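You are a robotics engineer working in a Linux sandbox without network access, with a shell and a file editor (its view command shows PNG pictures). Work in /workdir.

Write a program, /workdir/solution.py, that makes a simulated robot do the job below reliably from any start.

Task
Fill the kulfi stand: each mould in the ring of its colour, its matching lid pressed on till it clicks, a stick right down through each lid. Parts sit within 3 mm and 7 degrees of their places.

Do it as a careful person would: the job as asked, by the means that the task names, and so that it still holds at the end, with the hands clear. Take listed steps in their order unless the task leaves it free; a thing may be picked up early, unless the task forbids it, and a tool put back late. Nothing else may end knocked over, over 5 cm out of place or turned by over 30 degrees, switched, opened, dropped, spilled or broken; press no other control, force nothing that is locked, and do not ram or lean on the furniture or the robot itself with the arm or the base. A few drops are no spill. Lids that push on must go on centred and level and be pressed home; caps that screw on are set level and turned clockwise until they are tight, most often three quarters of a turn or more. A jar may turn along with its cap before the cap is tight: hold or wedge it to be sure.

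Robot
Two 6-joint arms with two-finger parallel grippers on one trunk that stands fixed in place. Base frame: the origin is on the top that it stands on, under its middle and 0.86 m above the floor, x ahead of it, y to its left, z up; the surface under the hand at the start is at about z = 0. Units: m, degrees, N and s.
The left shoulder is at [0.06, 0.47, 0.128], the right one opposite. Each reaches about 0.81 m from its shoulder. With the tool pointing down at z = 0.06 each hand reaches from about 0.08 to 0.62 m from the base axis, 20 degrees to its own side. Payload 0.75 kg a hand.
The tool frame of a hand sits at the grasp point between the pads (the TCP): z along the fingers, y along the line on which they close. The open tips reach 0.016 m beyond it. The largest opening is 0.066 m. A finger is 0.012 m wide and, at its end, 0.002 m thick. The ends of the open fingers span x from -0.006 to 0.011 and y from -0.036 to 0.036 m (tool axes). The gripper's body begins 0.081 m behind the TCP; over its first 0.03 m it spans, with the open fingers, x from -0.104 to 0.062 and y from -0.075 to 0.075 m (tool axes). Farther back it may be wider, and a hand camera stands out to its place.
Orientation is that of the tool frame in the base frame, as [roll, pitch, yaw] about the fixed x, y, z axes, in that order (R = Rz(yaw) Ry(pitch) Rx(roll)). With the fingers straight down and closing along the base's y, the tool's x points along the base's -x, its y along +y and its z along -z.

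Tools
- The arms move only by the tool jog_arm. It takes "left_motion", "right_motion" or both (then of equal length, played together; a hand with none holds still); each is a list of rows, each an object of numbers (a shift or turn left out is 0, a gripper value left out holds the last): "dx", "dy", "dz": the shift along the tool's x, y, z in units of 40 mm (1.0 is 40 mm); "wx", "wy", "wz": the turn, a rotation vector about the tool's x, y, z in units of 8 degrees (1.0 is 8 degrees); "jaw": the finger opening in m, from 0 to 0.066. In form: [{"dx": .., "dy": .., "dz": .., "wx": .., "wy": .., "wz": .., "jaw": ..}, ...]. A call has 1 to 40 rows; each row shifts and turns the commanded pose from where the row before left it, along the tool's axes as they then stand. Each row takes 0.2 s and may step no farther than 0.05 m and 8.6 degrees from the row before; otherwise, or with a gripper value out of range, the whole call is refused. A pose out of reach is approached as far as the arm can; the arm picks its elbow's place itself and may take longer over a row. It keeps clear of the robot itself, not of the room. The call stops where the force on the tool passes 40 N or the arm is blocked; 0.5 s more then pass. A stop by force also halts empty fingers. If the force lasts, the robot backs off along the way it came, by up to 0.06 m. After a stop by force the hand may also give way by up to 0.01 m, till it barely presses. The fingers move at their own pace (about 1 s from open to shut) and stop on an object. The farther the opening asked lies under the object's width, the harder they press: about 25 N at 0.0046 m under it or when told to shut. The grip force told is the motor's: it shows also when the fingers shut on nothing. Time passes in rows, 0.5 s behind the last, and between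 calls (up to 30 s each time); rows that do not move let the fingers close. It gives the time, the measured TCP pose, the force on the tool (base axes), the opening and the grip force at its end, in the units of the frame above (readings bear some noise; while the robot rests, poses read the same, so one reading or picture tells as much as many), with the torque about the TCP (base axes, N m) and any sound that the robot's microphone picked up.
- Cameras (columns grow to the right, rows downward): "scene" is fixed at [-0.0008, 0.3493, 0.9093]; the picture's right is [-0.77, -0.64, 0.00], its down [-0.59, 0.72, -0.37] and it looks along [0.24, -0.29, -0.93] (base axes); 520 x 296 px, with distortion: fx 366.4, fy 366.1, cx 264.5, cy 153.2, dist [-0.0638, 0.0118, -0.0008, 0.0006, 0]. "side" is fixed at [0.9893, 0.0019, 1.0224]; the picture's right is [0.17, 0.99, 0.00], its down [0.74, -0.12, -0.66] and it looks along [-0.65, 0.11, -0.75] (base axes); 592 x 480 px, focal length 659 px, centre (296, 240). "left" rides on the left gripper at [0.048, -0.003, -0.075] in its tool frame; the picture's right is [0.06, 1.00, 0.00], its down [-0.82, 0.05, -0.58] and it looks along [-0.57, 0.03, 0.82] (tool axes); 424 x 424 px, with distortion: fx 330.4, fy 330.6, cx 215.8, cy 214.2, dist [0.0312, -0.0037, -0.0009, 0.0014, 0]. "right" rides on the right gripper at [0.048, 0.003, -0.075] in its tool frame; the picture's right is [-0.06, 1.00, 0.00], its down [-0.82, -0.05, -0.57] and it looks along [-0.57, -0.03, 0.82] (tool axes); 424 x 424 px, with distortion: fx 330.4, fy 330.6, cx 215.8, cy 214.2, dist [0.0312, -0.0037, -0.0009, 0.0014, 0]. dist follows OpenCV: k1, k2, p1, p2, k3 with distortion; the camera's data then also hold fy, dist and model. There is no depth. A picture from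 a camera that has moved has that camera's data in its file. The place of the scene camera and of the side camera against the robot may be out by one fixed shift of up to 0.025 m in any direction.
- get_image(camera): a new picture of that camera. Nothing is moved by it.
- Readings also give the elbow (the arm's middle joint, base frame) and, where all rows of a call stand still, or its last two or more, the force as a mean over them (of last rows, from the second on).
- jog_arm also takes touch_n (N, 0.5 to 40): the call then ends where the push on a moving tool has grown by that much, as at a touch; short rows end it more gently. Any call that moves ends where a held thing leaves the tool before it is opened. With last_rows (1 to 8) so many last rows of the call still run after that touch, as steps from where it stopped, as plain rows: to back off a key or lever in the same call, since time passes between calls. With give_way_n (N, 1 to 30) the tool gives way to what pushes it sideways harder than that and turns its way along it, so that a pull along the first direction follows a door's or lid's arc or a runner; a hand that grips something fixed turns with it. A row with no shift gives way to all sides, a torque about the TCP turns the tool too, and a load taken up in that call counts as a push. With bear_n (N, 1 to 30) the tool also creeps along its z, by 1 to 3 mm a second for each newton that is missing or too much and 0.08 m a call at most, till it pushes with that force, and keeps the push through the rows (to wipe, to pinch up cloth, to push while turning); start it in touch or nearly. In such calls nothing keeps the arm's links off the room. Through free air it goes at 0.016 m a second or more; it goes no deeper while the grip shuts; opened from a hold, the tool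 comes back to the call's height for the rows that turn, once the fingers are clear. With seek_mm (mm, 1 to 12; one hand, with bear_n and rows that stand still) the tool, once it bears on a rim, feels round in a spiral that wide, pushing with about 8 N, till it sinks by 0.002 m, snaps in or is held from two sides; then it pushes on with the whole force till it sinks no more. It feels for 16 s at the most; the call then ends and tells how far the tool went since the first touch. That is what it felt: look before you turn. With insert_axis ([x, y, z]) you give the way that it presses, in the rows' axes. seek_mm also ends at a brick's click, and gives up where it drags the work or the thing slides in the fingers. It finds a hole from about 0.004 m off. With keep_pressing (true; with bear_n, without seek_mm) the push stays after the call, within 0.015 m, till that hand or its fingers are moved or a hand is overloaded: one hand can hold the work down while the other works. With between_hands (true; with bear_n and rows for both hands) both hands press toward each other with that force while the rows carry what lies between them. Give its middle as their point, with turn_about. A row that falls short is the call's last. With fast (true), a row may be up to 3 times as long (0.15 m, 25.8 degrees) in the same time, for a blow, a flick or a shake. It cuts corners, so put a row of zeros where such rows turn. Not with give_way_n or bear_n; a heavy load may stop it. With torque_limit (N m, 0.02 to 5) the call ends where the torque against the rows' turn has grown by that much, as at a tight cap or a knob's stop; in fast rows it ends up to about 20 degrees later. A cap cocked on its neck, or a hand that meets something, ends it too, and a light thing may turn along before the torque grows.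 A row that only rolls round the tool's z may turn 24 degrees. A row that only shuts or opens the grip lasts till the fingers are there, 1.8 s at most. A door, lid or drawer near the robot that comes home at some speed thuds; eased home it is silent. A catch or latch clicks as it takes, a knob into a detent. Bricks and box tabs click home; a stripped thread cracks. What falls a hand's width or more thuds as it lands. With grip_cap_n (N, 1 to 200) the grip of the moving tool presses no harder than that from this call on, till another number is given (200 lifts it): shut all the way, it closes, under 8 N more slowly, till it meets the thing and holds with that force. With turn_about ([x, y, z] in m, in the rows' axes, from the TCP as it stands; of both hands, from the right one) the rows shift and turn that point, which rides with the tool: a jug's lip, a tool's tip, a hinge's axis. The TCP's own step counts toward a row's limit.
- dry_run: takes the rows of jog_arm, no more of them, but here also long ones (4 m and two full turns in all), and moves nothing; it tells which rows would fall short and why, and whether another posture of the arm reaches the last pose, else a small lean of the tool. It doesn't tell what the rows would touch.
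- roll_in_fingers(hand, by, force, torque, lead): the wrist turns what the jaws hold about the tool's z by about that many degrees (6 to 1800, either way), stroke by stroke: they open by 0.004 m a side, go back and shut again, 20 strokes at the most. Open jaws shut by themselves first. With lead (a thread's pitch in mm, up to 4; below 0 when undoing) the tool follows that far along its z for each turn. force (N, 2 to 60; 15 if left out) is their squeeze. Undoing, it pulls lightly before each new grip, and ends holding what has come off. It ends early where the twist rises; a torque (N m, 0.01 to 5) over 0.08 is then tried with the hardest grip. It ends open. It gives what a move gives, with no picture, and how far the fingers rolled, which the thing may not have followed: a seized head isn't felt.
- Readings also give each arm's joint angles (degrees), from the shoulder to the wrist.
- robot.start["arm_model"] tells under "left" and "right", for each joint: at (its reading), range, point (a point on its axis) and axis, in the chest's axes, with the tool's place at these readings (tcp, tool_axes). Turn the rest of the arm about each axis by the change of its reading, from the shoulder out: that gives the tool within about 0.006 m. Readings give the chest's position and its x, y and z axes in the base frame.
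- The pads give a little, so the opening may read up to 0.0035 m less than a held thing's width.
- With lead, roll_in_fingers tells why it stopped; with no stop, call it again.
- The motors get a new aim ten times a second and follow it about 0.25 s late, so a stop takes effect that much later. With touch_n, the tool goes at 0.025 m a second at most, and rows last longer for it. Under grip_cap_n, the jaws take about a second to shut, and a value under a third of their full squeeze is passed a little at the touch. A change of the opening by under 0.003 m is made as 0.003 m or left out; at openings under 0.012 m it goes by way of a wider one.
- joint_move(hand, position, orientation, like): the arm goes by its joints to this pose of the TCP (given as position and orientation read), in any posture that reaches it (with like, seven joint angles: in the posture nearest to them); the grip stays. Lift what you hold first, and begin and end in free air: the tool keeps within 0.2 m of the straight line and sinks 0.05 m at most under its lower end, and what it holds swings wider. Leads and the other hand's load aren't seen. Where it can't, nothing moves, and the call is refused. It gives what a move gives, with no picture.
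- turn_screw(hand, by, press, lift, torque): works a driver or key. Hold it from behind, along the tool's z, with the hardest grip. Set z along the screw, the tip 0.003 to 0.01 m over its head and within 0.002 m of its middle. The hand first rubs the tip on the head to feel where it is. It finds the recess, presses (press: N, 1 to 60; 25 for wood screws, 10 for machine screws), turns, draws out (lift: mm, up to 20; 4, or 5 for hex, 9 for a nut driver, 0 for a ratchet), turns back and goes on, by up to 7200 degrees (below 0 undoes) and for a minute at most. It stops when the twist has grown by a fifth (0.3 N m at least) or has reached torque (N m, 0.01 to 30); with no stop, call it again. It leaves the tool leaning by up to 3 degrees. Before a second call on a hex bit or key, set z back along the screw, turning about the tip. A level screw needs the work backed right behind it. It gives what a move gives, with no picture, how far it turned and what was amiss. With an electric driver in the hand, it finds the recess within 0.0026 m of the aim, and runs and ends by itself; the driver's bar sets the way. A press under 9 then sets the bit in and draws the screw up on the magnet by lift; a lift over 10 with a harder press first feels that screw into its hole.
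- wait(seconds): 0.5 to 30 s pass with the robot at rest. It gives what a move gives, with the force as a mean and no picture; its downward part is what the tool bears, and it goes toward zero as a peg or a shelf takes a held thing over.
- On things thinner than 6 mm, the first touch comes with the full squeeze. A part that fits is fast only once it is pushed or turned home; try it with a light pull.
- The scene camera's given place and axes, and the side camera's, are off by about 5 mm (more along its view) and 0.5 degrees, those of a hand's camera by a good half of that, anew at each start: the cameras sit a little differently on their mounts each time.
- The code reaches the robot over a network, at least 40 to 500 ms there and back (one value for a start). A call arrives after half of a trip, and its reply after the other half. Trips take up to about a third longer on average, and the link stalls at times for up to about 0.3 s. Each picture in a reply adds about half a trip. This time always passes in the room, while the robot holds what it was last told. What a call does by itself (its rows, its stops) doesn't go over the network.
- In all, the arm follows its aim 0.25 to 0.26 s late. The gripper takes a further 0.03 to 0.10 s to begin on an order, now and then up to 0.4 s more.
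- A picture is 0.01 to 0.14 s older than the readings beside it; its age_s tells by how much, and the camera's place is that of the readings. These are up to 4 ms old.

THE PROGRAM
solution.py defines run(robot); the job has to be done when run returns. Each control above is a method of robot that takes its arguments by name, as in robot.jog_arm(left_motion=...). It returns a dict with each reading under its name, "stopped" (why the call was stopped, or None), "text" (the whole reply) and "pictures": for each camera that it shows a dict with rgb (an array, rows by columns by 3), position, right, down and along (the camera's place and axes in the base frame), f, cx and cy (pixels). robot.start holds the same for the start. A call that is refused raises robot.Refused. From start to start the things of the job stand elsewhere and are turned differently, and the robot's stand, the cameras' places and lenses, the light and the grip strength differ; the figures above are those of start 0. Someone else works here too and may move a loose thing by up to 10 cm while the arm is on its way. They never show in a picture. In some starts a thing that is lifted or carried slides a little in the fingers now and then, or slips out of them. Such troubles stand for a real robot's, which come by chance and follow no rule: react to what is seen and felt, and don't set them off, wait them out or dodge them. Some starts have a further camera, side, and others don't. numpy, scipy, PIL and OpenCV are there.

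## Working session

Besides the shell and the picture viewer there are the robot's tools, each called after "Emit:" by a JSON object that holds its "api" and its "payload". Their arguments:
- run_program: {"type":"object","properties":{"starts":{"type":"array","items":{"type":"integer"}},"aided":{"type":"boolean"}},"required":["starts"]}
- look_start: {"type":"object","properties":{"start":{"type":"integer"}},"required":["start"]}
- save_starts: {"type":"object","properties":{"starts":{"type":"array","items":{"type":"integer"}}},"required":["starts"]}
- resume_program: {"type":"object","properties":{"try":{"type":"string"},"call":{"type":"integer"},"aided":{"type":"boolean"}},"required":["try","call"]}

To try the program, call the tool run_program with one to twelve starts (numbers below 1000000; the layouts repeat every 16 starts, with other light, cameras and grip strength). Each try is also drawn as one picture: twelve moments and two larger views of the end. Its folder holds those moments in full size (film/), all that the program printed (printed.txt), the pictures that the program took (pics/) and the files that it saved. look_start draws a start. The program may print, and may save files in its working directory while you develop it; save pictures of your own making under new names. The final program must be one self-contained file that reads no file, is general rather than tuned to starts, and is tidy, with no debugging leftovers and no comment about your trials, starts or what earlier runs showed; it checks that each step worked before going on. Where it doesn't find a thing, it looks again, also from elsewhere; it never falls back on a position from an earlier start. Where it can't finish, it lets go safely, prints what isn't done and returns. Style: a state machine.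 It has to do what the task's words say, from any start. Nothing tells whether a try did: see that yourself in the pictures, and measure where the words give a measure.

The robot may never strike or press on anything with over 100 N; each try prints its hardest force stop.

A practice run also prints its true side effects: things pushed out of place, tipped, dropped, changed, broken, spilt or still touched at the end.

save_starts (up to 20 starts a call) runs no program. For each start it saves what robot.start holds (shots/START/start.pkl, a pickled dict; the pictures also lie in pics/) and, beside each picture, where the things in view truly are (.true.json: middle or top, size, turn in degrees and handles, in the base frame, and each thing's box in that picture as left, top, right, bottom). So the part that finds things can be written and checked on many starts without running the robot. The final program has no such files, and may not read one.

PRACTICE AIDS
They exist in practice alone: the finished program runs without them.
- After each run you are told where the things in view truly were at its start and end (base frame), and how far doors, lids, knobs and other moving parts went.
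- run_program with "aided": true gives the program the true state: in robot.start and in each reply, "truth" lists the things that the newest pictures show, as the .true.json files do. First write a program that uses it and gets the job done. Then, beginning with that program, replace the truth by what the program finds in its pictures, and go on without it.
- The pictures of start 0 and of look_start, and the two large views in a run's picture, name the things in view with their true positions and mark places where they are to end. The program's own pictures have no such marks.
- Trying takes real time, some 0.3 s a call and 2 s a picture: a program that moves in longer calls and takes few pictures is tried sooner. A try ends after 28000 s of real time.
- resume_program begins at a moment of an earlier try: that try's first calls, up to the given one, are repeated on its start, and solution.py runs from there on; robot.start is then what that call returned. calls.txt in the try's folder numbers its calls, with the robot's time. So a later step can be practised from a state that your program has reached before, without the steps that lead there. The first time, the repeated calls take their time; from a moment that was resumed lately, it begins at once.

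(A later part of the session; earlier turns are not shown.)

```bash
cd /workdir && wc -l src/*.py dev/*.py && cat src/a_base.py
```

```text
  216 src/a_base.py
  225 src/b_vision.py
  188 src/c_hand.py
   67 dev/ba.py
   39 dev/base.py
   29 dev/em.py
   38 dev/exp.py
   33 dev/geo.py
   20 dev/kin.py
   13 dev/mont.py
   23 dev/t_cal.py
   76 dev/vis.py
  967 total
"""Fill the kulfi stand: moulds into their rings, lids pressed on, sticks through the lids.

One arm does the job. It first calibrates itself and its hand camera on the stand's rings; then a
state machine takes part after part: look, grip, see how it is held, put in place, look again.
Lengths are in metres; headings and leans are in degrees, joint angles in radians.
"""
from dataclasses import dataclass

import cv2
import numpy as np
from scipy.ndimage import map_coordinates
from scipy.optimize import least_squares
from scipy.spatial.transform import Rotation

# ---------------------------------------------------------------------------------------- parts

COLOURS = ("blue", "green", "yellow", "red")
BOARD_TOP = 0.008
RING_TOP, RING_DEPTH, RING_OUTER, RING_INNER, RING_PITCH = 0.055, 0.0054, 0.028, 0.0194, 0.068
MOULD_HEIGHT, MOULD_FOOT, MOULD_MOUTH = 0.075, 0.0145, 0.022
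LID_RADIUS, LID_DISC, LID_HEIGHT, BOSS_RADIUS = 0.0254, 0.0115, 0.023, 0.0075
SHAFT_RADIUS, SHAFT_LENGTH, KNOB_RADIUS, STICK_LENGTH = 0.0025, 0.079, 0.007, 0.108

# Each shape is a list of convex pieces, each given by (radius, height) along the axis.
SHAPES = {
    "mould": [[(MOULD_FOOT, 0.0), (MOULD_MOUTH, MOULD_HEIGHT)]],
    "lid": [[(0.0247, 0.0), (LID_RADIUS, 0.009), (LID_RADIUS, LID_DISC)],
            [(BOSS_RADIUS, LID_DISC), (BOSS_RADIUS, LID_HEIGHT)]],
    "stick": [[(SHAFT_RADIUS, 0.0), (SHAFT_RADIUS, SHAFT_LENGTH)],
              [(0.004, SHAFT_LENGTH), (KNOB_RADIUS, 0.083), (KNOB_RADIUS, 0.104), (0.004, STICK_LENGTH)]],
    "ring": [[(RING_OUTER, 0.0)]],
}

# Hue, its tolerance (degrees) and the least saturation of each material.
HUES = {"red": (2, 12, 0.5), "yellow": (48, 8, 0.55), "green": (127, 22, 0.38), "blue": (219, 13, 0.38),
        "wood": (35, 10, 0.28)}

UP = np.array([0.0, 0.0, 1.0])


# ------------------------------------------------------------------------------------- geometry

def unit(v):
    return np.asarray(v, float) / np.linalg.norm(v)


def rot_x(a):
    c, s = np.cos(a), np.sin(a)
    return np.array([[1, 0, 0], [0, c, -s], [0, s, c]])


def rot_y(a):
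    c, s = np.cos(a), np.sin(a)
    return np.array([[c, 0, s], [0, 1, 0], [-s, 0, c]])


def rot_z(a):
    c, s = np.cos(a), np.sin(a)
    return np.array([[c, -s, 0], [s, c, 0], [0, 0, 1]])


def from_rotvec(w):
    return cv2.Rodrigues(np.asarray(w, float))[0]


def to_rotvec(R):
    return Rotation.from_matrix(R).as_rotvec()


def angle_between(a, b):
    return np.degrees(np.arccos(np.clip(unit(a) @ unit(b), -1, 1)))


def turn_onto(a, b):
    """The least rotation that takes direction a onto direction b."""
    normal = np.cross(a, b)
    return from_rotvec(normal / max(np.linalg.norm(normal), 1e-12) * np.radians(angle_between(a, b)))


def wrap(degrees):
    return (degrees + 180) % 360 - 180


def heading_of(v):
    return np.degrees(np.arctan2(v[1], v[0]))


def toward(heading):
    return np.array([np.cos(np.radians(heading)), np.sin(np.radians(heading)), 0.0])


def flat_distance(a, b):
    return float(np.hypot(a[0] - b[0], a[1] - b[1]))


def aim(heading, lean=0.0):
    """Tool rotation with the fingers down, leaning toward a heading, and the jaws closing level."""
    return rot_z(np.radians(heading)) @ rot_y(-np.radians(lean)) @ np.diag([-1.0, 1.0, -1.0])


def frame_about(axis):
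    side = unit(np.cross([0, 1, 0] if abs(axis[1]) < 0.9 else [1, 0, 0], axis))
    return np.column_stack([side, np.cross(axis, side), axis])


def circle(radius, height, n=64):
    t = np.arange(n) * 2 * np.pi / n
    return np.column_stack([radius * np.cos(t), radius * np.sin(t), np.full(n, height)])


@dataclass
class Pose:
    p: np.ndarray
    R: np.ndarray

    def __matmul__(self, other):
        return Pose(self.p + self.R @ other.p, self.R @ other.R)

    def inverse(self):
        return Pose(-self.R.T @ self.p, self.R.T)

    def apply(self, points):
        return self.p + np.asarray(points) @ self.R.T

    def shifted(self, shift):
        return Pose(self.p + shift, self.R)

    def blend(self, other, share):
        return Pose(self.p + share * (other.p - self.p), self.R @ from_rotvec(share * to_rotvec(self.R.T @ other.R)))


@dataclass
class Part:
    """A round thing: the middle of its foot and the direction of its axis."""
    kind: str
    colour: str
    foot: np.ndarray
    axis: np.ndarray

    @property
    def name(self):
        return self.kind if self.colour == "wood" else f"{self.colour} {self.kind}"

    @property
    def height(self):
        return SHAPES[self.kind][-1][-1][1]

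    @property
    def middle(self):
        return self.at(self.height / 2)

    @property
    def tilt(self):
        return angle_between(self.axis, UP)

    def at(self, height):
        return self.foot + height * self.axis

    def carried(self, pose):
        return Part(self.kind, self.colour, pose.apply(self.foot), pose.R @ self.axis)

    def placed(self, foot, axis=None):
        return Part(self.kind, self.colour, np.asarray(foot, float), self.axis if axis is None else unit(axis))

    def pieces(self, n=64):
        """Points on the rims of each convex piece."""
        body = Pose(self.foot, frame_about(self.axis))
        return [body.apply(np.vstack([circle(r, h, n) for r, h in piece])) for piece in SHAPES[self.kind]]


# ----------------------------------------------------------------------------------- kinematics

UPPER_ARM, FOREARM, TOOL_LENGTH = np.array([0.06, 0.0, 0.3]), 0.3, 0.2
FLANGE = np.array([[0.0, 0.0, 1.0], [0.0, 1.0, 0.0], [-1.0, 0.0, 0.0]])
JOINT_LOW = np.radians([-172, -101, 12, -170, -102, -170])
JOINT_HIGH = np.radians([172, 68, 175, 170, 123, 170])


class Chain:
    """One arm's six joints. The right arm is the mirror image of the left."""

    def __init__(self, side):
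        self.sign = 1 if side == "left" else -1
        self.shoulder = np.array([0.06, 0.47 * self.sign, 0.128])

    def forward(self, q):
        upper = rot_z(-self.sign * q[0]) @ rot_y(q[1])
        fore = upper @ rot_y(q[2] - np.pi / 2)
        hand = fore @ rot_x(-self.sign * q[3]) @ rot_y(q[4]) @ rot_x(-self.sign * q[5])
        return Pose(self.shoulder + upper @ UPPER_ARM + FOREARM * fore[:, 0] + TOOL_LENGTH * hand[:, 0], hand @ FLANGE)

    def inverse(self, pose, near=None):
        """Joint angles for a pose, in the posture nearest to `near`; None where it is too far."""
        wrist = pose.p - TOOL_LENGTH * pose.R[:, 2] - self.shoulder
        span, upper = np.linalg.norm(wrist), np.linalg.norm(UPPER_ARM)
        if not 0.02 < span < upper + FOREARM:
            return None
        crook = np.arctan2(UPPER_ARM[0], UPPER_ARM[2])
        swing = np.arctan2(wrist[1], wrist[0])
        lift = (np.pi / 2 - crook - np.arcsin(wrist[2] / span)
                - np.arccos((upper ** 2 + span ** 2 - FOREARM ** 2) / (2 * upper * span)))
        elbow = np.pi + crook - np.arccos((upper ** 2 + FOREARM ** 2 - span ** 2) / (2 * upper * FOREARM))
        M = (rot_z(swing) @ rot_y(lift + elbow - np.pi / 2)).T @ pose.R @ FLANGE.T
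        postures = [np.array([-self.sign * swing, lift, elbow, -self.sign * np.arctan2(s * M[1, 0], -s * M[2, 0]),
                              s * np.arccos(np.clip(M[0, 0], -1, 1)),
                              -self.sign * np.arctan2(s * M[0, 1], s * M[0, 2])]) for s in (1, -1)]
        return postures[0] if near is None else min(postures, key=lambda q: np.abs(q - near)[3:].sum())

    @staticmethod
    def allows(q):
        return q is not None and bool(np.all(q > JOINT_LOW) and np.all(q < JOINT_HIGH))

    def bearing(self, point):
        return heading_of(point - self.shoulder)
```

```bash
cd /workdir && cat src/b_vision.py
```

```text
# --------------------------------------------------------------------------------------- vision

def camera_pose(picture):
    u, _, v = np.linalg.svd(np.column_stack([picture["right"], picture["down"], picture["along"]]))
    return Pose(np.array(picture["position"], float), u @ v)


class View:
    """A picture with the place of its camera, and the pixels that the fingers hide."""

    def __init__(self, picture, camera):
        self.camera = camera
        self.rgb = np.asarray(picture["rgb"], np.float32)
        self.size = self.rgb.shape[:2]
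        self.focal = np.array([picture["f"], picture.get("fy", picture["f"])])
        self.centre = np.array([picture["cx"], picture["cy"]])
        self.distortion = np.array(picture.get("dist", np.zeros(5)), float)
        self.hsv = cv2.cvtColor(cv2.GaussianBlur(self.rgb, (0, 0), 0.7) / 255, cv2.COLOR_RGB2HSV)
        self.hidden = np.zeros(self.size, bool)
        self.joints = None

    def chroma(self, colour):
        """A channel that is high on this colour and near zero on grey, however bright."""
        r, g, b = np.moveaxis(self.rgb, 2, 0)
        if colour == "red":
            return r - np.maximum(g, b)
        if colour == "green":
            return g - np.maximum(r, b)
        if colour == "blue":
            return b - (np.maximum(r, g) + r) / 2
        return (np.minimum(r, g) if colour == "yellow" else r) - b

    def mask(self, colour):
        hue, tolerance, saturation = HUES[colour]
        return ((np.abs(wrap(self.hsv[..., 0] - hue)) < tolerance) & (self.hsv[..., 1] > saturation)
                & (self.hsv[..., 1] * self.hsv[..., 2] > (0.13 if colour == "wood" else 0.05)) & ~self.hidden)

    def project(self, points):
        local = (np.asarray(points) - self.camera.p) @ self.camera.R
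        depth = np.maximum(local[..., 2], 1e-3)
        x, y = local[..., 0] / depth, local[..., 1] / depth
        k1, k2, p1, p2, k3 = self.distortion
        r2 = np.minimum(x * x + y * y, 2.0)
        k = 1 + r2 * (k1 + r2 * (k2 + r2 * k3))
        skew = np.where(r2 < 2.0, 1.0, 0.0)
        bent = [x * k + skew * (2 * p1 * x * y + p2 * (r2 + 2 * x * x)),
                y * k + skew * (p1 * (r2 + 2 * y * y) + 2 * p2 * x * y)]
        return np.clip(np.stack(bent, -1) * self.focal + self.centre, -1e4, 1e4)

    def on_level(self, pixel, z):
        """Where the ray through a pixel meets the height z; None where it looks away."""
        matrix = np.array([[self.focal[0], 0, self.centre[0]], [0, self.focal[1], self.centre[1]], [0, 0, 1]])
        x, y = cv2.undistortPoints(np.array([[pixel]], float), matrix, self.distortion)[0, 0]
        ray = self.camera.R @ [x, y, 1]
        return self.camera.p + ray * (z - self.camera.p[2]) / ray[2] if ray[2] < -0.1 else None

    def sample(self, image, pixels, outside=0.0):
        return map_coordinates(np.asarray(image, np.float32), [pixels[..., 1], pixels[..., 0]], order=1, cval=outside)

    def shows(self, pixels):
        return self.sample(self.hidden, pixels, 1.0) < 0.01

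    def silhouette(self, pieces, grow=0):
        image = np.zeros(self.size, np.uint8)
        for points in pieces:
            cv2.fillConvexPoly(image, cv2.convexHull(np.int32(self.project(points) * 8 + 0.5)), 1, shift=3)
        if grow:
            image = cv2.dilate(image, cv2.getStructuringElement(cv2.MORPH_ELLIPSE, (2 * grow + 1,) * 2))
        return image > 0

    def outline(self, part):
        """Points along a part's outline in this picture, and their outward normals."""
        hulls, runs = [], []
        for points in part.pieces():
            pixels = self.project(points)
            order = cv2.convexHull(np.float32(pixels), returnPoints=False)[:, 0]
            order = np.append(order, order[0])
            steps = np.diff(pixels[order], axis=0)
            run = np.append(0, np.cumsum(np.linalg.norm(steps, axis=1) + 1e-9))
            marks = np.arange(0, run[-1], max(2.0, run[-1] / 200))
            i = np.searchsorted(run, marks, "right") - 1
            share = ((marks - run[i]) / (run[i + 1] - run[i]))[:, None]
            normals = steps[i][:, ::-1] * [1, -1] / (run[i + 1] - run[i])[:, None]
            runs.append((points[order[i]] * (1 - share) + points[order[i + 1]] * share, normals))
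            hulls.append(np.float32(pixels[order]))
        for k, (points, normals) in enumerate(runs):
            for hull in hulls[:k] + hulls[k + 1:]:
                free = [cv2.pointPolygonTest(hull, pixel, True) < -2 for pixel in self.project(points).tolist()]
                points, normals = points[free], normals[free]
            runs[k] = (points, normals)
        return np.vstack([run[0] for run in runs]), np.vstack([run[1] for run in runs])

    def edges(self, channel, pixels, normals, reach):
        """Where the channel drops most steeply along each normal, to a fraction of a pixel."""
        along = np.arange(-reach - 3, reach + 3.1, 0.5)
        line = pixels[:, None] + normals[:, None] * along[:, None]
        across = (normals[:, ::-1] * [1, -1])[:, None]
        profile = sum(self.sample(channel, line + k * across, np.nan) for k in (-1, 0, 1)) / 3
        drop, along = np.nan_to_num(profile[:, :-4] - profile[:, 4:], nan=-1e3), along[2:-2]
        best = np.argmax(np.where(np.abs(along) <= reach, drop, -1e4), axis=1)
        window = best[:, None] + np.arange(-3, 4)
        near = np.take_along_axis(drop, window, 1)
        weight = np.clip(near - near[:, 3:4] / 2, 1e-9, None)
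        found = pixels + normals * ((weight * along[window]).sum(1) / weight.sum(1))[:, None]
        clear = (near[:, 3] > 10) & (near[:, 3] >= near[:, 2:5].max(1)) & (near.min(1) > -500)
        return found, clear & self.shows(found)


@dataclass
class Fit:
    """A part as measured: the share of its outline that was in view, and of that the share found."""
    part: Part
    seen: float
    quality: float


def fit_part(views, guess, shift, tilt, reaches=(8, 5, 3, 2), clutter=()):
    """Move a guessed part till its outline lies on the colour edges of the views.

    `shift` (x, y, z) and `tilt` (degrees) tell how far the guess may be out. `clutter` lists parts
    that hide this one or merge with it; their pixels are left out.
    """
    frame, pivot = frame_about(guess.axis), guess.middle
    spread = np.append(np.broadcast_to(shift, 3), np.radians([tilt, tilt]))
    channels = [view.chroma(guess.colour) for view in views]
    covers = [view.silhouette([piece for other in clutter for piece in other.pieces(24)], 3) for view in views]

    def motion(x):
        R = from_rotvec(frame[:, :2] @ (x[3:] * spread[3:]))
        return Pose(pivot + x[:3] * spread[:3] - R @ pivot, R)

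    def misses(x, matches):
        moved = motion(x)
        return np.concatenate([((view.project(moved.apply(points)) - found) * normals).sum(1)
                               for view, points, found, normals in matches])

    x = np.zeros(5)
    for reach in reaches:
        matches, total, visible = [], 0, 0
        for view, channel, cover in zip(views, channels, covers):
            points, normals = view.outline(guess.carried(motion(x)))
            pixels = view.project(points)
            shown = view.shows(pixels) & (view.sample(cover, pixels) < 0.01)
            found, clear = view.edges(channel, pixels, normals, reach)
            keep = shown & clear
            matches.append((view, motion(x).inverse().apply(points[keep]), found[keep], normals[keep]))
            total, visible = total + len(points), visible + shown.sum()
        if len(misses(x, matches)) < 10:
            return Fit(guess, visible / max(total, 1), 0.0)
        for _ in range(4):
            error = misses(x, matches)
            slope = np.column_stack([(misses(x + 1e-3 * e, matches) - error) / 1e-3 for e in np.eye(5)])
            weight = 0.3 / (1 + (error / (0.3 * reach)) ** 2)
            x = x - np.linalg.solve(slope.T @ (slope * weight[:, None]) + np.eye(5), slope.T @ (weight * error) + x)
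    return Fit(guess.carried(motion(x)), visible / total, float((np.abs(misses(x, matches)) < 1.2).sum() / visible))


def level_grid(centre, half, step):
    span = np.arange(-half, half + step / 2, step)
    x, y = np.meshgrid(span, span, indexing="ij")
    return centre + np.stack([x, y, np.zeros_like(x)], -1)


def find_ring(view, colour, centre, half):
    """The middle of the best empty ring of this colour around a place, or None."""
    step = 0.002
    grid = level_grid(np.array([centre[0], centre[1], RING_TOP]), half + 0.04, step)
    top_down = view.sample(view.mask(colour), view.project(grid))
    radius = np.linalg.norm(level_grid(np.zeros(3), 0.038, step), axis=-1)
    band = (radius > RING_INNER + 0.001) & (radius < RING_OUTER - 0.001)
    hole, around = radius < RING_INNER - 0.005, (radius > RING_OUTER + 0.003) & (radius < 0.038)
    kernel = band / band.sum() - hole / hole.sum() - around / around.sum()
    score = cv2.filter2D(top_down, -1, np.float32(kernel), borderType=cv2.BORDER_CONSTANT)
    best = np.unravel_index(np.argmax(score), score.shape)
    return grid[best] if score[best] > 0.45 else None


@dataclass
class Stand:
    """The stand's middle at ring height, the heading of its row, and each colour's place in the row."""
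    centre: np.ndarray
    heading: float
    slots: dict

    @property
    def pose(self):
        return Pose(self.centre, rot_z(np.radians(self.heading)))

    def local(self, colour):
        return np.array([self.slots[colour] * RING_PITCH, 0.0, 0.0])

    def ring(self, colour):
        return Part("ring", colour, self.pose.apply(self.local(colour)), UP)


def find_stand(view):
    """The stand, if the view shows its four rings in a row."""
    rings = [find_ring(view, colour, (0.35, 0.0), 0.65) for colour in COLOURS]
    if any(ring is None for ring in rings):
        return None
    centre = np.mean(rings, axis=0)
    row = unit(max((a - b for a in rings for b in rings), key=np.linalg.norm))
    places = np.argsort(np.argsort((rings - centre) @ row)) - 1.5
    stand = Stand(centre, heading_of(row), dict(zip(COLOURS, places)))
    even = all(flat_distance(stand.ring(colour).foot, ring) < 0.015 for colour, ring in zip(COLOURS, rings))
    return stand if even else None


def ring_marks(view, stand, colour, reach):
    """Edge points of an empty ring: where they lie on the stand, where in the picture, and their normals."""
    marks = []
    for radius, outward in ((RING_OUTER, 1), (RING_INNER, -1)):
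        radial = circle(1.0, 0.0, 40)
        points = stand.local(colour) + radius * radial
        if outward < 0:
            far_wall = ((stand.pose.inverse().apply(view.camera.p) - points) * radial).sum(1) < 0
            points[far_wall, 2] -= RING_DEPTH
        pixels = view.project(stand.pose.apply(points))
        tangents = view.project(stand.pose.apply(points + 1e-4 * np.cross(UP, radial))) - pixels
        normals = -outward * tangents[:, ::-1] * [1, -1] / (np.linalg.norm(tangents, axis=1)[:, None] + 1e-12)
        found, clear = view.edges(view.chroma(colour), pixels, normals, reach)
        marks.append(np.hstack([points, found, normals])[clear])
    return np.vstack(marks)
```

```bash
cd /workdir && cat src/c_hand.py && cat dev/exp.py
```

```text
# ----------------------------------------------------------------------------------------- hand

OPEN = 0.066
PAD_X, TIP_Z = 0.003, 0.0155      # the pads' middle line and the fingertips, in the tool frame
LAG_AHEAD = np.radians([0.2, 0.15, 0.3, 0.05, 0.05, 0.05])
LAG_BACK = -np.radians([0.2, 0.75, 0.35, 0.05, 0.05, 0.05])


def finger_pieces(gap):
    """Each finger as the corners of a convex body, in the tool frame."""
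    corners = [(x, y, TIP_Z) for x in (-0.003, 0.0095) for y in (0.0, 0.003)]
    corners += [(x, y, -0.055) for x in (-0.016, 0.030) for y in (0.0, 0.016)]
    return [(np.array(corners) + [0, gap / 2, 0]) * [1, side, 1] for side in (1, -1)]


class Hand:
    """One arm with its gripper and camera. Poses are true ones, corrected by the calibration."""

    def __init__(self, robot, side):
        self.robot, self.side, self.chain = robot, side, Chain(side)
        self.errors = np.zeros(13)    # joint zeros (6), camera shift (3) and turn (3), height
        self.take(robot.start)
        self.aimed = self.joints
        self.mount = self.chain.forward(self.joints).inverse() @ camera_pose(robot.start["pictures"][side])

    def take(self, reply):
        read = Pose(np.array(reply[f"{self.side}_position"], float),
                    Rotation.from_euler("xyz", reply[f"{self.side}_orientation"], degrees=True).as_matrix())
        told = np.radians(np.delete(reply[f"{self.side}_joint angles"], 2))
        exact = self.chain.inverse(read, told)
        self.joints = exact if exact is not None and np.abs(exact - told).max() < 0.02 else told
        self.gap = reply[f"{self.side}_finger_gap"]
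        self.force = np.array(reply[f"{self.side}_ft_force"], float)
        self.reply = reply

    def pose_at(self, joints):
        return self.chain.forward(joints + self.errors[:6]).shifted(self.errors[12] * UP)

    def camera_at(self, joints):
        return self.pose_at(joints) @ Pose(self.errors[6:9], from_rotvec(self.errors[9:12])) @ self.mount

    def joints_for(self, pose, near=None):
        joints = self.chain.inverse(pose.shifted(-self.errors[12] * UP), near)
        return None if joints is None else joints - self.errors[:6]

    @property
    def pose(self):
        return self.pose_at(self.joints)

    def look(self):
        picture = self.robot.get_image(camera=self.side)["pictures"][self.side]
        joints = self.chain.inverse(camera_pose(picture) @ self.mount.inverse(), self.joints)
        if joints is not None and np.abs(joints - self.joints).max() < 0.03:
            self.joints = joints
        view = View(picture, self.camera_at(self.joints))
        view.joints = self.joints
        view.hidden = view.silhouette([self.pose.apply(piece) for piece in finger_pieces(self.gap)], 7)
        return view

    def rows(self, path, jaw=None):
        """The rows of a call that lead the commanded pose through these joint angles."""
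        rows, last = [], self.chain.forward(self.aimed)
        for joints in path:
            start, end = last, self.chain.forward(joints)
            whole = start.inverse() @ end
            count = int(max(np.linalg.norm(whole.p) / 0.048, np.linalg.norm(to_rotvec(whole.R)) / 0.145)) + 1
            for k in range(1, count + 1):
                step = last.inverse() @ start.blend(end, k / count)
                values = np.append(step.p / 0.04, np.degrees(to_rotvec(step.R)) / 8)
                rows.append(dict(zip(("dx", "dy", "dz", "wx", "wy", "wz"), values.tolist())))
                last = last @ step
        if jaw is not None:
            rows[0]["jaw"] = float(np.clip(jaw, 0, OPEN))
        return rows

    def follow(self, path, jaw=None, **options):
        """Move through these joint angles. Gives the reason if the move was stopped."""
        rows = self.rows(path, jaw)
        for first in range(0, len(rows), 40):
            self.take(self.robot.jog_arm(**{f"{self.side}_motion": rows[first:first + 40]}, **options))
            if self.reply["stopped"]:
                self.aimed = self.joints
                return self.reply["stopped"]
        self.aimed = path[-1]
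        return None

    def line_path(self, target, step, start=None):
        """Joint angles along a straight line, eased at its ends; None where it leaves the reach."""
        joints = self.joints if start is None else start
        origin = self.pose_at(joints)
        turn = np.degrees(np.linalg.norm(to_rotvec(origin.R.T @ target.R)))
        count = int(1.4 * max(np.linalg.norm(target.p - origin.p) / step, turn / 6)) + 1
        path = []
        for share in ease(count):
            joints = self.joints_for(origin.blend(target, share), joints)
            if joints is None:
                return None
            path.append(joints)
        return path

    def glide(self, path, jaw=None, **options):
        """Follow a path, each joint aimed ahead by as much as friction usually holds it back."""
        led, before, lead = [], self.joints, np.clip(self.aimed - self.joints, LAG_BACK, LAG_AHEAD)
        for joints in path:
            moves = np.abs(joints - before) > 0.002
            lead = np.where(moves, np.where(joints > before, LAG_AHEAD, LAG_BACK), lead)
            before = np.where(moves, joints, before)
            led.append(joints + lead)
        return self.follow(led, jaw, **options)

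    def line(self, target, step=0.03, jaw=None, **options):
        path = self.line_path(target, step)
        return "out of reach" if path is None else self.glide(path, jaw, **options)

    def creep(self, target, step=0.008, **options):
        """A short move that keeps the present lead of the command, so friction changes little."""
        path = self.line_path(target, step)
        lead = self.aimed - self.joints
        return "out of reach" if path is None else self.follow([joints + lead for joints in path], **options)

    def settle(self, target, tolerance=0.001, point=(0, 0, 0), tries=8):
        """Work off what friction leaves, till a point of the tool is within the tolerance of its place."""
        for attempt in range(tries + 1):
            miss = np.linalg.norm((self.pose.apply(point) - target.apply(point)) * [1, 1, 0.4])
            if miss < tolerance or attempt == tries or self.creep(self.pose.blend(target, 0.8)):
                return float(miss)

    def jaws(self, gap, force=None):
        options = {} if force is None else {"grip_cap_n": force}
        self.follow([self.aimed], gap, **options)


def ease(count):
    return (1 - np.cos(np.pi * np.arange(1, count + 1) / count)) / 2


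def joint_path(start, end, step=7.0):
    count = int(np.pi / 2 * np.degrees(np.abs(end - start) * [1.4, 1.4, 1.2, 1, 1, 1]).max() / step) + 1
    return [start + share * (end - start) for share in ease(count)]


class Calibration:
    """Finds the arm's joint zeros, its camera's seat and the stand's place from views of the rings."""

    SPREAD = np.array([0.012, 0.012, 0.012, 0.035, 0.035, 0.035] + [0.003] * 3 + [0.006] * 3
                      + [0.003, 0.05, 0.05, 0.2])

    def __init__(self, hand, stand):
        self.hand, self.stand, self.views = hand, stand, []
        self.first = np.append(stand.centre[:2], np.radians(stand.heading))
        self.x = np.zeros(16)

    def adopt(self, x):
        self.hand.errors = x[:13] * self.SPREAD[:13]
        x0, y0, heading = self.first + x[13:] * self.SPREAD[13:]
        self.stand.centre, self.stand.heading = np.array([x0, y0, RING_TOP]), np.degrees(heading)
        for view, _ in self.views:
            view.camera = self.hand.camera_at(view.joints)

    def misses(self, x):
        self.adopt(x)
        return np.concatenate([((view.project(self.stand.pose.apply(m[:, :3])) - m[:, 3:5]) * m[:, 5:]).sum(1)
                               for view, m in self.views])

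    def solve(self, scale):
        self.x = least_squares(lambda x: np.append(self.misses(x) * 0.5, x), self.x, loss="soft_l1", f_scale=scale).x
        self.adopt(self.x)

    def add(self, view):
        """Take one more view into account. Gives whether it showed enough of the rings."""
        found = {colour: find_ring(view, colour, self.stand.ring(colour).foot, 0.03) for colour in COLOURS}
        centres = [np.concatenate([self.stand.local(colour), view.project(place), normal])
                   for colour, place in found.items() if place is not None for normal in np.eye(2)]
        if len(centres) < 4:
            return False
        self.views.append((view, np.array(centres * 10)))
        self.solve(3.0)
        for reach in (6, 3):
            self.views[-1] = (view, np.vstack([ring_marks(view, self.stand, colour, reach) for colour in COLOURS]))
            self.solve(0.5)
        return True

    @property
    def error(self):
        """The usual distance, in pixels, between the rings' edges and where they should lie."""
        return float(np.median(np.abs(self.misses(self.x))))


import sys, pickle, time
for f in ('a_base','b_vision','c_hand'): exec(compile(open(f'/workdir/src/{f}.py').read(),f,'exec'),globals())
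np.set_printoptions(linewidth=220,suppress=True,precision=2)
class Rec:
    def __init__(s,robot): s.r=robot; s.start=robot.start; s.Refused=robot.Refused; s.log=[('start',{},robot.start)]; s.f=open('log.txt','w')
    def __getattr__(s,n):
        def call(**k):
            r=getattr(s.r,n)(**k); s.log.append((n,k,r))
            ex={a:b for a,b in r.items() if not a.startswith(('left_','right_','chest','clock','text','truth','pictures','left joints','right joints','taken')) and b is not None}
            if ex: s.say('   #',len(s.log)-1,n,ex)
            return r
        return call
    def say(s,*a): print(*a,file=s.f); s.f.flush()
    def save(s): pickle.dump(s.log,open('log.pkl','wb'))
def setup(robot):
    rb=Rec(robot); H=Hand(rb,'left'); O=Hand(rb,'right')
    if O.pose.p[1]>-0.3:
        O.line(O.pose.shifted([0,0,0.06])); O.line(Pose(np.array([0.33,-0.35,0.28]),aim(0)))
    st=[t for t in robot.start['truth'] if t['name']=='kulfi stick'][0]['centre'][1]+0.2243
    S=Stand(np.array([0.325,st+0.01,RING_TOP]),90,dict(zip(COLOURS,[-1.5,-.5,.5,1.5]))); C=Calibration(H,S)
    for hd,ln,d in((0,0,0.27),(-90,-15,0.22),(-160,0,0.24),(-50,18,0.22),(80,-15,0.22),(30,10,0.2)):
        R=aim(hd,ln); cam=Pose(np.zeros(3),R)@H.mount; look=R@unit([-0.4,0,0.92]); p=S.centre-d*look-cam.p
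        H.glide(joint_path(H.joints,H.joints_for(Pose(p,R)))); t=time.time(); ok=C.add(H.look())
        rb.say('cal',ok,p*1000,'err %.2f'%C.error,np.degrees(H.errors[:6]),H.errors[6:9]*1000,'z %.1f'%(H.errors[12]*1e3),S.centre*1000,'%.2f'%S.heading,'%.1fs'%(time.time()-t))
    return rb,H,S,C
def truth(rb,name):
    for n,k,r in rb.log[::-1]:
        for t in r.get('truth',[]):
            if t['name']==name: return t
def st(rb,H,tag,T=None):
    r=H.reply; rb.say(f'{len(rb.log)-1:3d} {tag:14s}',H.pose.p*1000,'' if T is None else (H.pose.p-T.p)*1000,'F',H.force,'gap',r['left_finger_gap'],r['left_gripper_force'],'lead',(H.pose_at(H.aimed).p-H.pose.p)*1000)
def pr(f): return f'{f.part.name} foot {f.part.foot*1000} axis {f.part.axis*57.3} seen {f.seen:.2f} q {f.quality:.2f}'
def annotate(view,parts,name,scale=2):
    im=cv2.resize(view.rgb[...,::-1].astype(np.uint8),None,fx=scale,fy=scale,interpolation=cv2.INTER_CUBIC)
    for c in cv2.findContours(cv2.resize(view.hidden.astype(np.uint8),None,fx=scale,fy=scale),cv2.RETR_LIST,cv2.CHAIN_APPROX_NONE)[0]: cv2.drawContours(im,[c],0,(90,90,90),1)
    for p in parts:
        for q in view.project(view.outline(p)[0])[::2]: cv2.circle(im,tuple(np.round(((q+0.5)*scale-0.5)*8).astype(int).tolist()),8,(255,255,255),-1,cv2.LINE_AA,3)
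    cv2.imwrite(name+'.png',im)
```

```bash
cd /workdir && cat runs/006_start12/solution.py && ls runs runs/006_start12 && nproc && free -g
```

```text
import sys; sys.path.insert(0,'/workdir/dev')
from exp import *
def run(robot):
  rb,H,S,C=setup(robot)
  try:
    def world(p): return np.array(p)+np.append(S.centre[:2]-[0.32,0.2],0)
    def swing(T): H.glide(joint_path(H.joints,H.joints_for(T)))
    def at(R,pt,local): return Pose(pt-R@local,R)
    def shot(tag,parts): v=H.look(); annotate(v,parts,f'a{len(rb.log)-1:03d}_{tag}'); return v
    def measure(tag,g,sh,ti,**k):
        v=H.look(); f=fit_part([v],g,sh,ti,**k); annotate(v,[f.part],f'a{len(rb.log)-1:03d}_{tag}'); rb.say('   ',tag,pr(f)); return f.part
    col='blue'
    # mould
    m=Part('mould',col,world([0.22,0.245,BOARD_TOP]),UP); R=aim(-30); G=at(R,m.at(0.072),[PAD_X,0,0])
    swing(G.shifted([0,0,0.09])); m=measure('mould',m,[.01,.01,.001],0.5,reaches=(14,8,5,3,2)); G=at(R,m.at(0.072),[PAD_X,0,0])
    H.line(G,0.02); st(rb,H,'down',G); H.settle(G,0.0015); st(rb,H,'settled',G); H.jaws(0,12); st(rb,H,'grip')
    held=m.carried(H.pose.inverse()); H.line(G.shifted([0,0,0.09]),0.02); st(rb,H,'lift')
    held=measure('held',held.carried(H.pose),.003,5).carried(H.pose.inverse()); rb.say('    in hand',held.foot*1000,held.axis*57.3)
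    ring=S.ring(col).foot; R=aim(0); R=turn_onto(R@held.axis,UP)@R; P=at(R,ring+[0,0,0.012],held.foot)
    swing(P.shifted([0,0,0.03])); H.line(P,0.015); H.settle(P,0.001,held.foot); st(rb,H,'over',P); shot('over',[held.carried(H.pose)])
    for k in range(14):
        T=P.shifted([0,0,-0.03-0.003*k]); H.creep(T); st(rb,H,'in %.1f'%(H.pose.apply(held.foot)[2]*1000),T)
        if H.force[2]>7: break
    H.jaws(0.056); st(rb,H,'open'); H.line(H.pose.shifted([0,0,0.07]),0.02)
    m=measure('seated',Part('mould',col,ring-[0,0,0.044],UP),.002,2,clutter=[S.ring(col)]); rb.say('    rel',(m.foot-ring)*1000)
    # lid
    l=Part('lid',col,world([0.41,0.309,BOARD_TOP]),UP); R=aim(-20); G=at(R,l.at(LID_DISC+0.001),[PAD_X,0,TIP_Z])
    swing(G.shifted([0,0,0.10])); l=measure('lid',l,[.01,.01,.001],0.5,reaches=(14,8,5,3,2)); G=at(R,l.at(LID_DISC+0.001),[PAD_X,0,TIP_Z])
    H.line(G.shifted([0,0,0.015]),0.02,jaw=0.035); H.settle(G.shifted([0,0,0.012]),0.001); st(rb,H,'above',G); shot('lidnear',[l])
    for k in range(6):
        T=G.shifted([0,0,0.006-0.002*k]); H.creep(T); st(rb,H,'lid down',G)
        if H.force[2]>7 or H.pose.p[2]<G.p[2]: break
    H.jaws(0,20); st(rb,H,'grip',G); held=l.carried(H.pose.inverse()); H.line(G.shifted([0,0,0.12]),0.02); st(rb,H,'lift'); rb.say('    expect',held.foot*1000,held.axis*57.3)
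    held=measure('heldlid',held.carried(H.pose),.003,5).carried(H.pose.inverse()); rb.say('    in hand',held.foot*1000,held.axis*57.3)
    R=aim(0); R=turn_onto(R@held.axis,UP)@R; P=at(R,m.at(MOULD_HEIGHT),held.foot)
    swing(P.shifted([0,0,0.04])); shot('lidover',[held.carried(H.pose),m]); H.line(P.shifted([0,0,0.01]),0.015); H.settle(P.shifted([0,0,0.006]),0.0007,held.foot); st(rb,H,'over',P); shot('lidover2',[held.carried(H.pose),m])
    H.creep(P.shifted([0,0,0.002])); st(rb,H,'on',P)
    for k in range(16):
        H.follow([H.joints_for(H.pose_at(H.aimed).shifted([0,0,-0.0025]),H.aimed)]); st(rb,H,'press',P)
        if H.force[2]>30 or H.reply['stopped']: break
    shot('pressed',[held.carried(H.pose)])
    H.follow([H.joints]); st(rb,H,'relax',P); H.jaws(0.035); H.line(H.pose.shifted([0,0,0.06]),0.02)
    l=measure('lidon',Part('lid',col,m.at(MOULD_HEIGHT-0.009),UP),.002,2,clutter=[S.ring(col)]); rb.say('    rel',(l.foot-ring)*1000)
    # stick
    s=Part('stick','wood',world([0.296,-0.024,BOARD_TOP]),UP); R=aim(-70,10); G=at(R,s.at(0.1),[PAD_X,0,0.004])
    swing(H.pose.shifted([0,0,0.03])); swing(G.shifted([0,0,0.05])-0 if 0 else G.shifted([-0.01,0.03,0.05])); s=measure('stick',s,[.005,.005,.001],1,reaches=(14,8,5,3,2)); G=at(R,s.at(0.1),[PAD_X,0,0.004])
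    H.line(G.shifted([0,0,0.04])); shot('stickabove',[s]); H.line(G,0.02); H.settle(G,0.001); st(rb,H,'at stick',G); H.jaws(0,20); st(rb,H,'grip',G)
    held=s.carried(H.pose.inverse()); H.line(G.shifted([0,0,0.11]),0.015); st(rb,H,'lift'); rb.say('    expect',held.foot*1000,held.axis*57.3)
    R=aim(-10,10); swing(at(R,l.at(LID_HEIGHT)+[-0.03,0,0.02],held.foot))
    held=measure('heldstick',held.carried(H.pose),.002,3,reaches=(14,8,5,3,2)).carried(H.pose.inverse()); rb.say('    in hand',held.foot*1000,held.axis*57.3)
    R=turn_onto(R@held.axis,UP)@R; P=at(R,l.at(LID_HEIGHT),held.foot)
    H.line(P.shifted([0,0,0.012]),0.015); H.settle(P.shifted([0,0,0.006]),0.0007,held.foot); st(rb,H,'over',P); shot('stickover',[held.carried(H.pose),l])
    H.creep(P.shifted([0,0,0.002])); st(rb,H,'on',P); shot('stickon',[held.carried(H.pose),l])
    for k in range(40):
        H.follow([H.joints_for(H.pose_at(H.aimed).shifted([0,0,-0.003]),H.aimed)]); st(rb,H,'push',P)
        if H.force[2]>15 or H.reply['stopped']: break
    shot('pushed',[held.carried(H.pose)])
    H.follow([H.joints]); H.jaws(0.035); H.line(H.pose.shifted([0,0,0.06]),0.02); shot('end',[l])
    swing(Pose(np.array([0.2,0.12,0.16]),aim(0,20))); shot('end2',[l])
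  finally: rb.save()
runs:
002_start0
003_start0
003_start10
003_start12
004_start12
005_start10
006_start12
007_start10

runs/006_start12:
a015_mould.png
a020_held.png
a031_over.png
a045_seated.png
a047_lid.png
a050_lidnear.png
a057_heldlid.png
a059_lidover.png
a069_lidover2.png
a085_pressed.png
a089_lidon.png
a092_stick.png
a094_stickabove.png
a101_heldstick.png
a107_stickover.png
a109_stickon.png
a146_pushed.png
a150_end.png
a152_end2.png
calls.txt
film
film.png
log.pkl
log.txt
pics
printed.txt
solution.py
2
               total        used        free      shared  buff/cache   available
Mem:               3           0           3           0           0           3
Swap:              0           0           0
```

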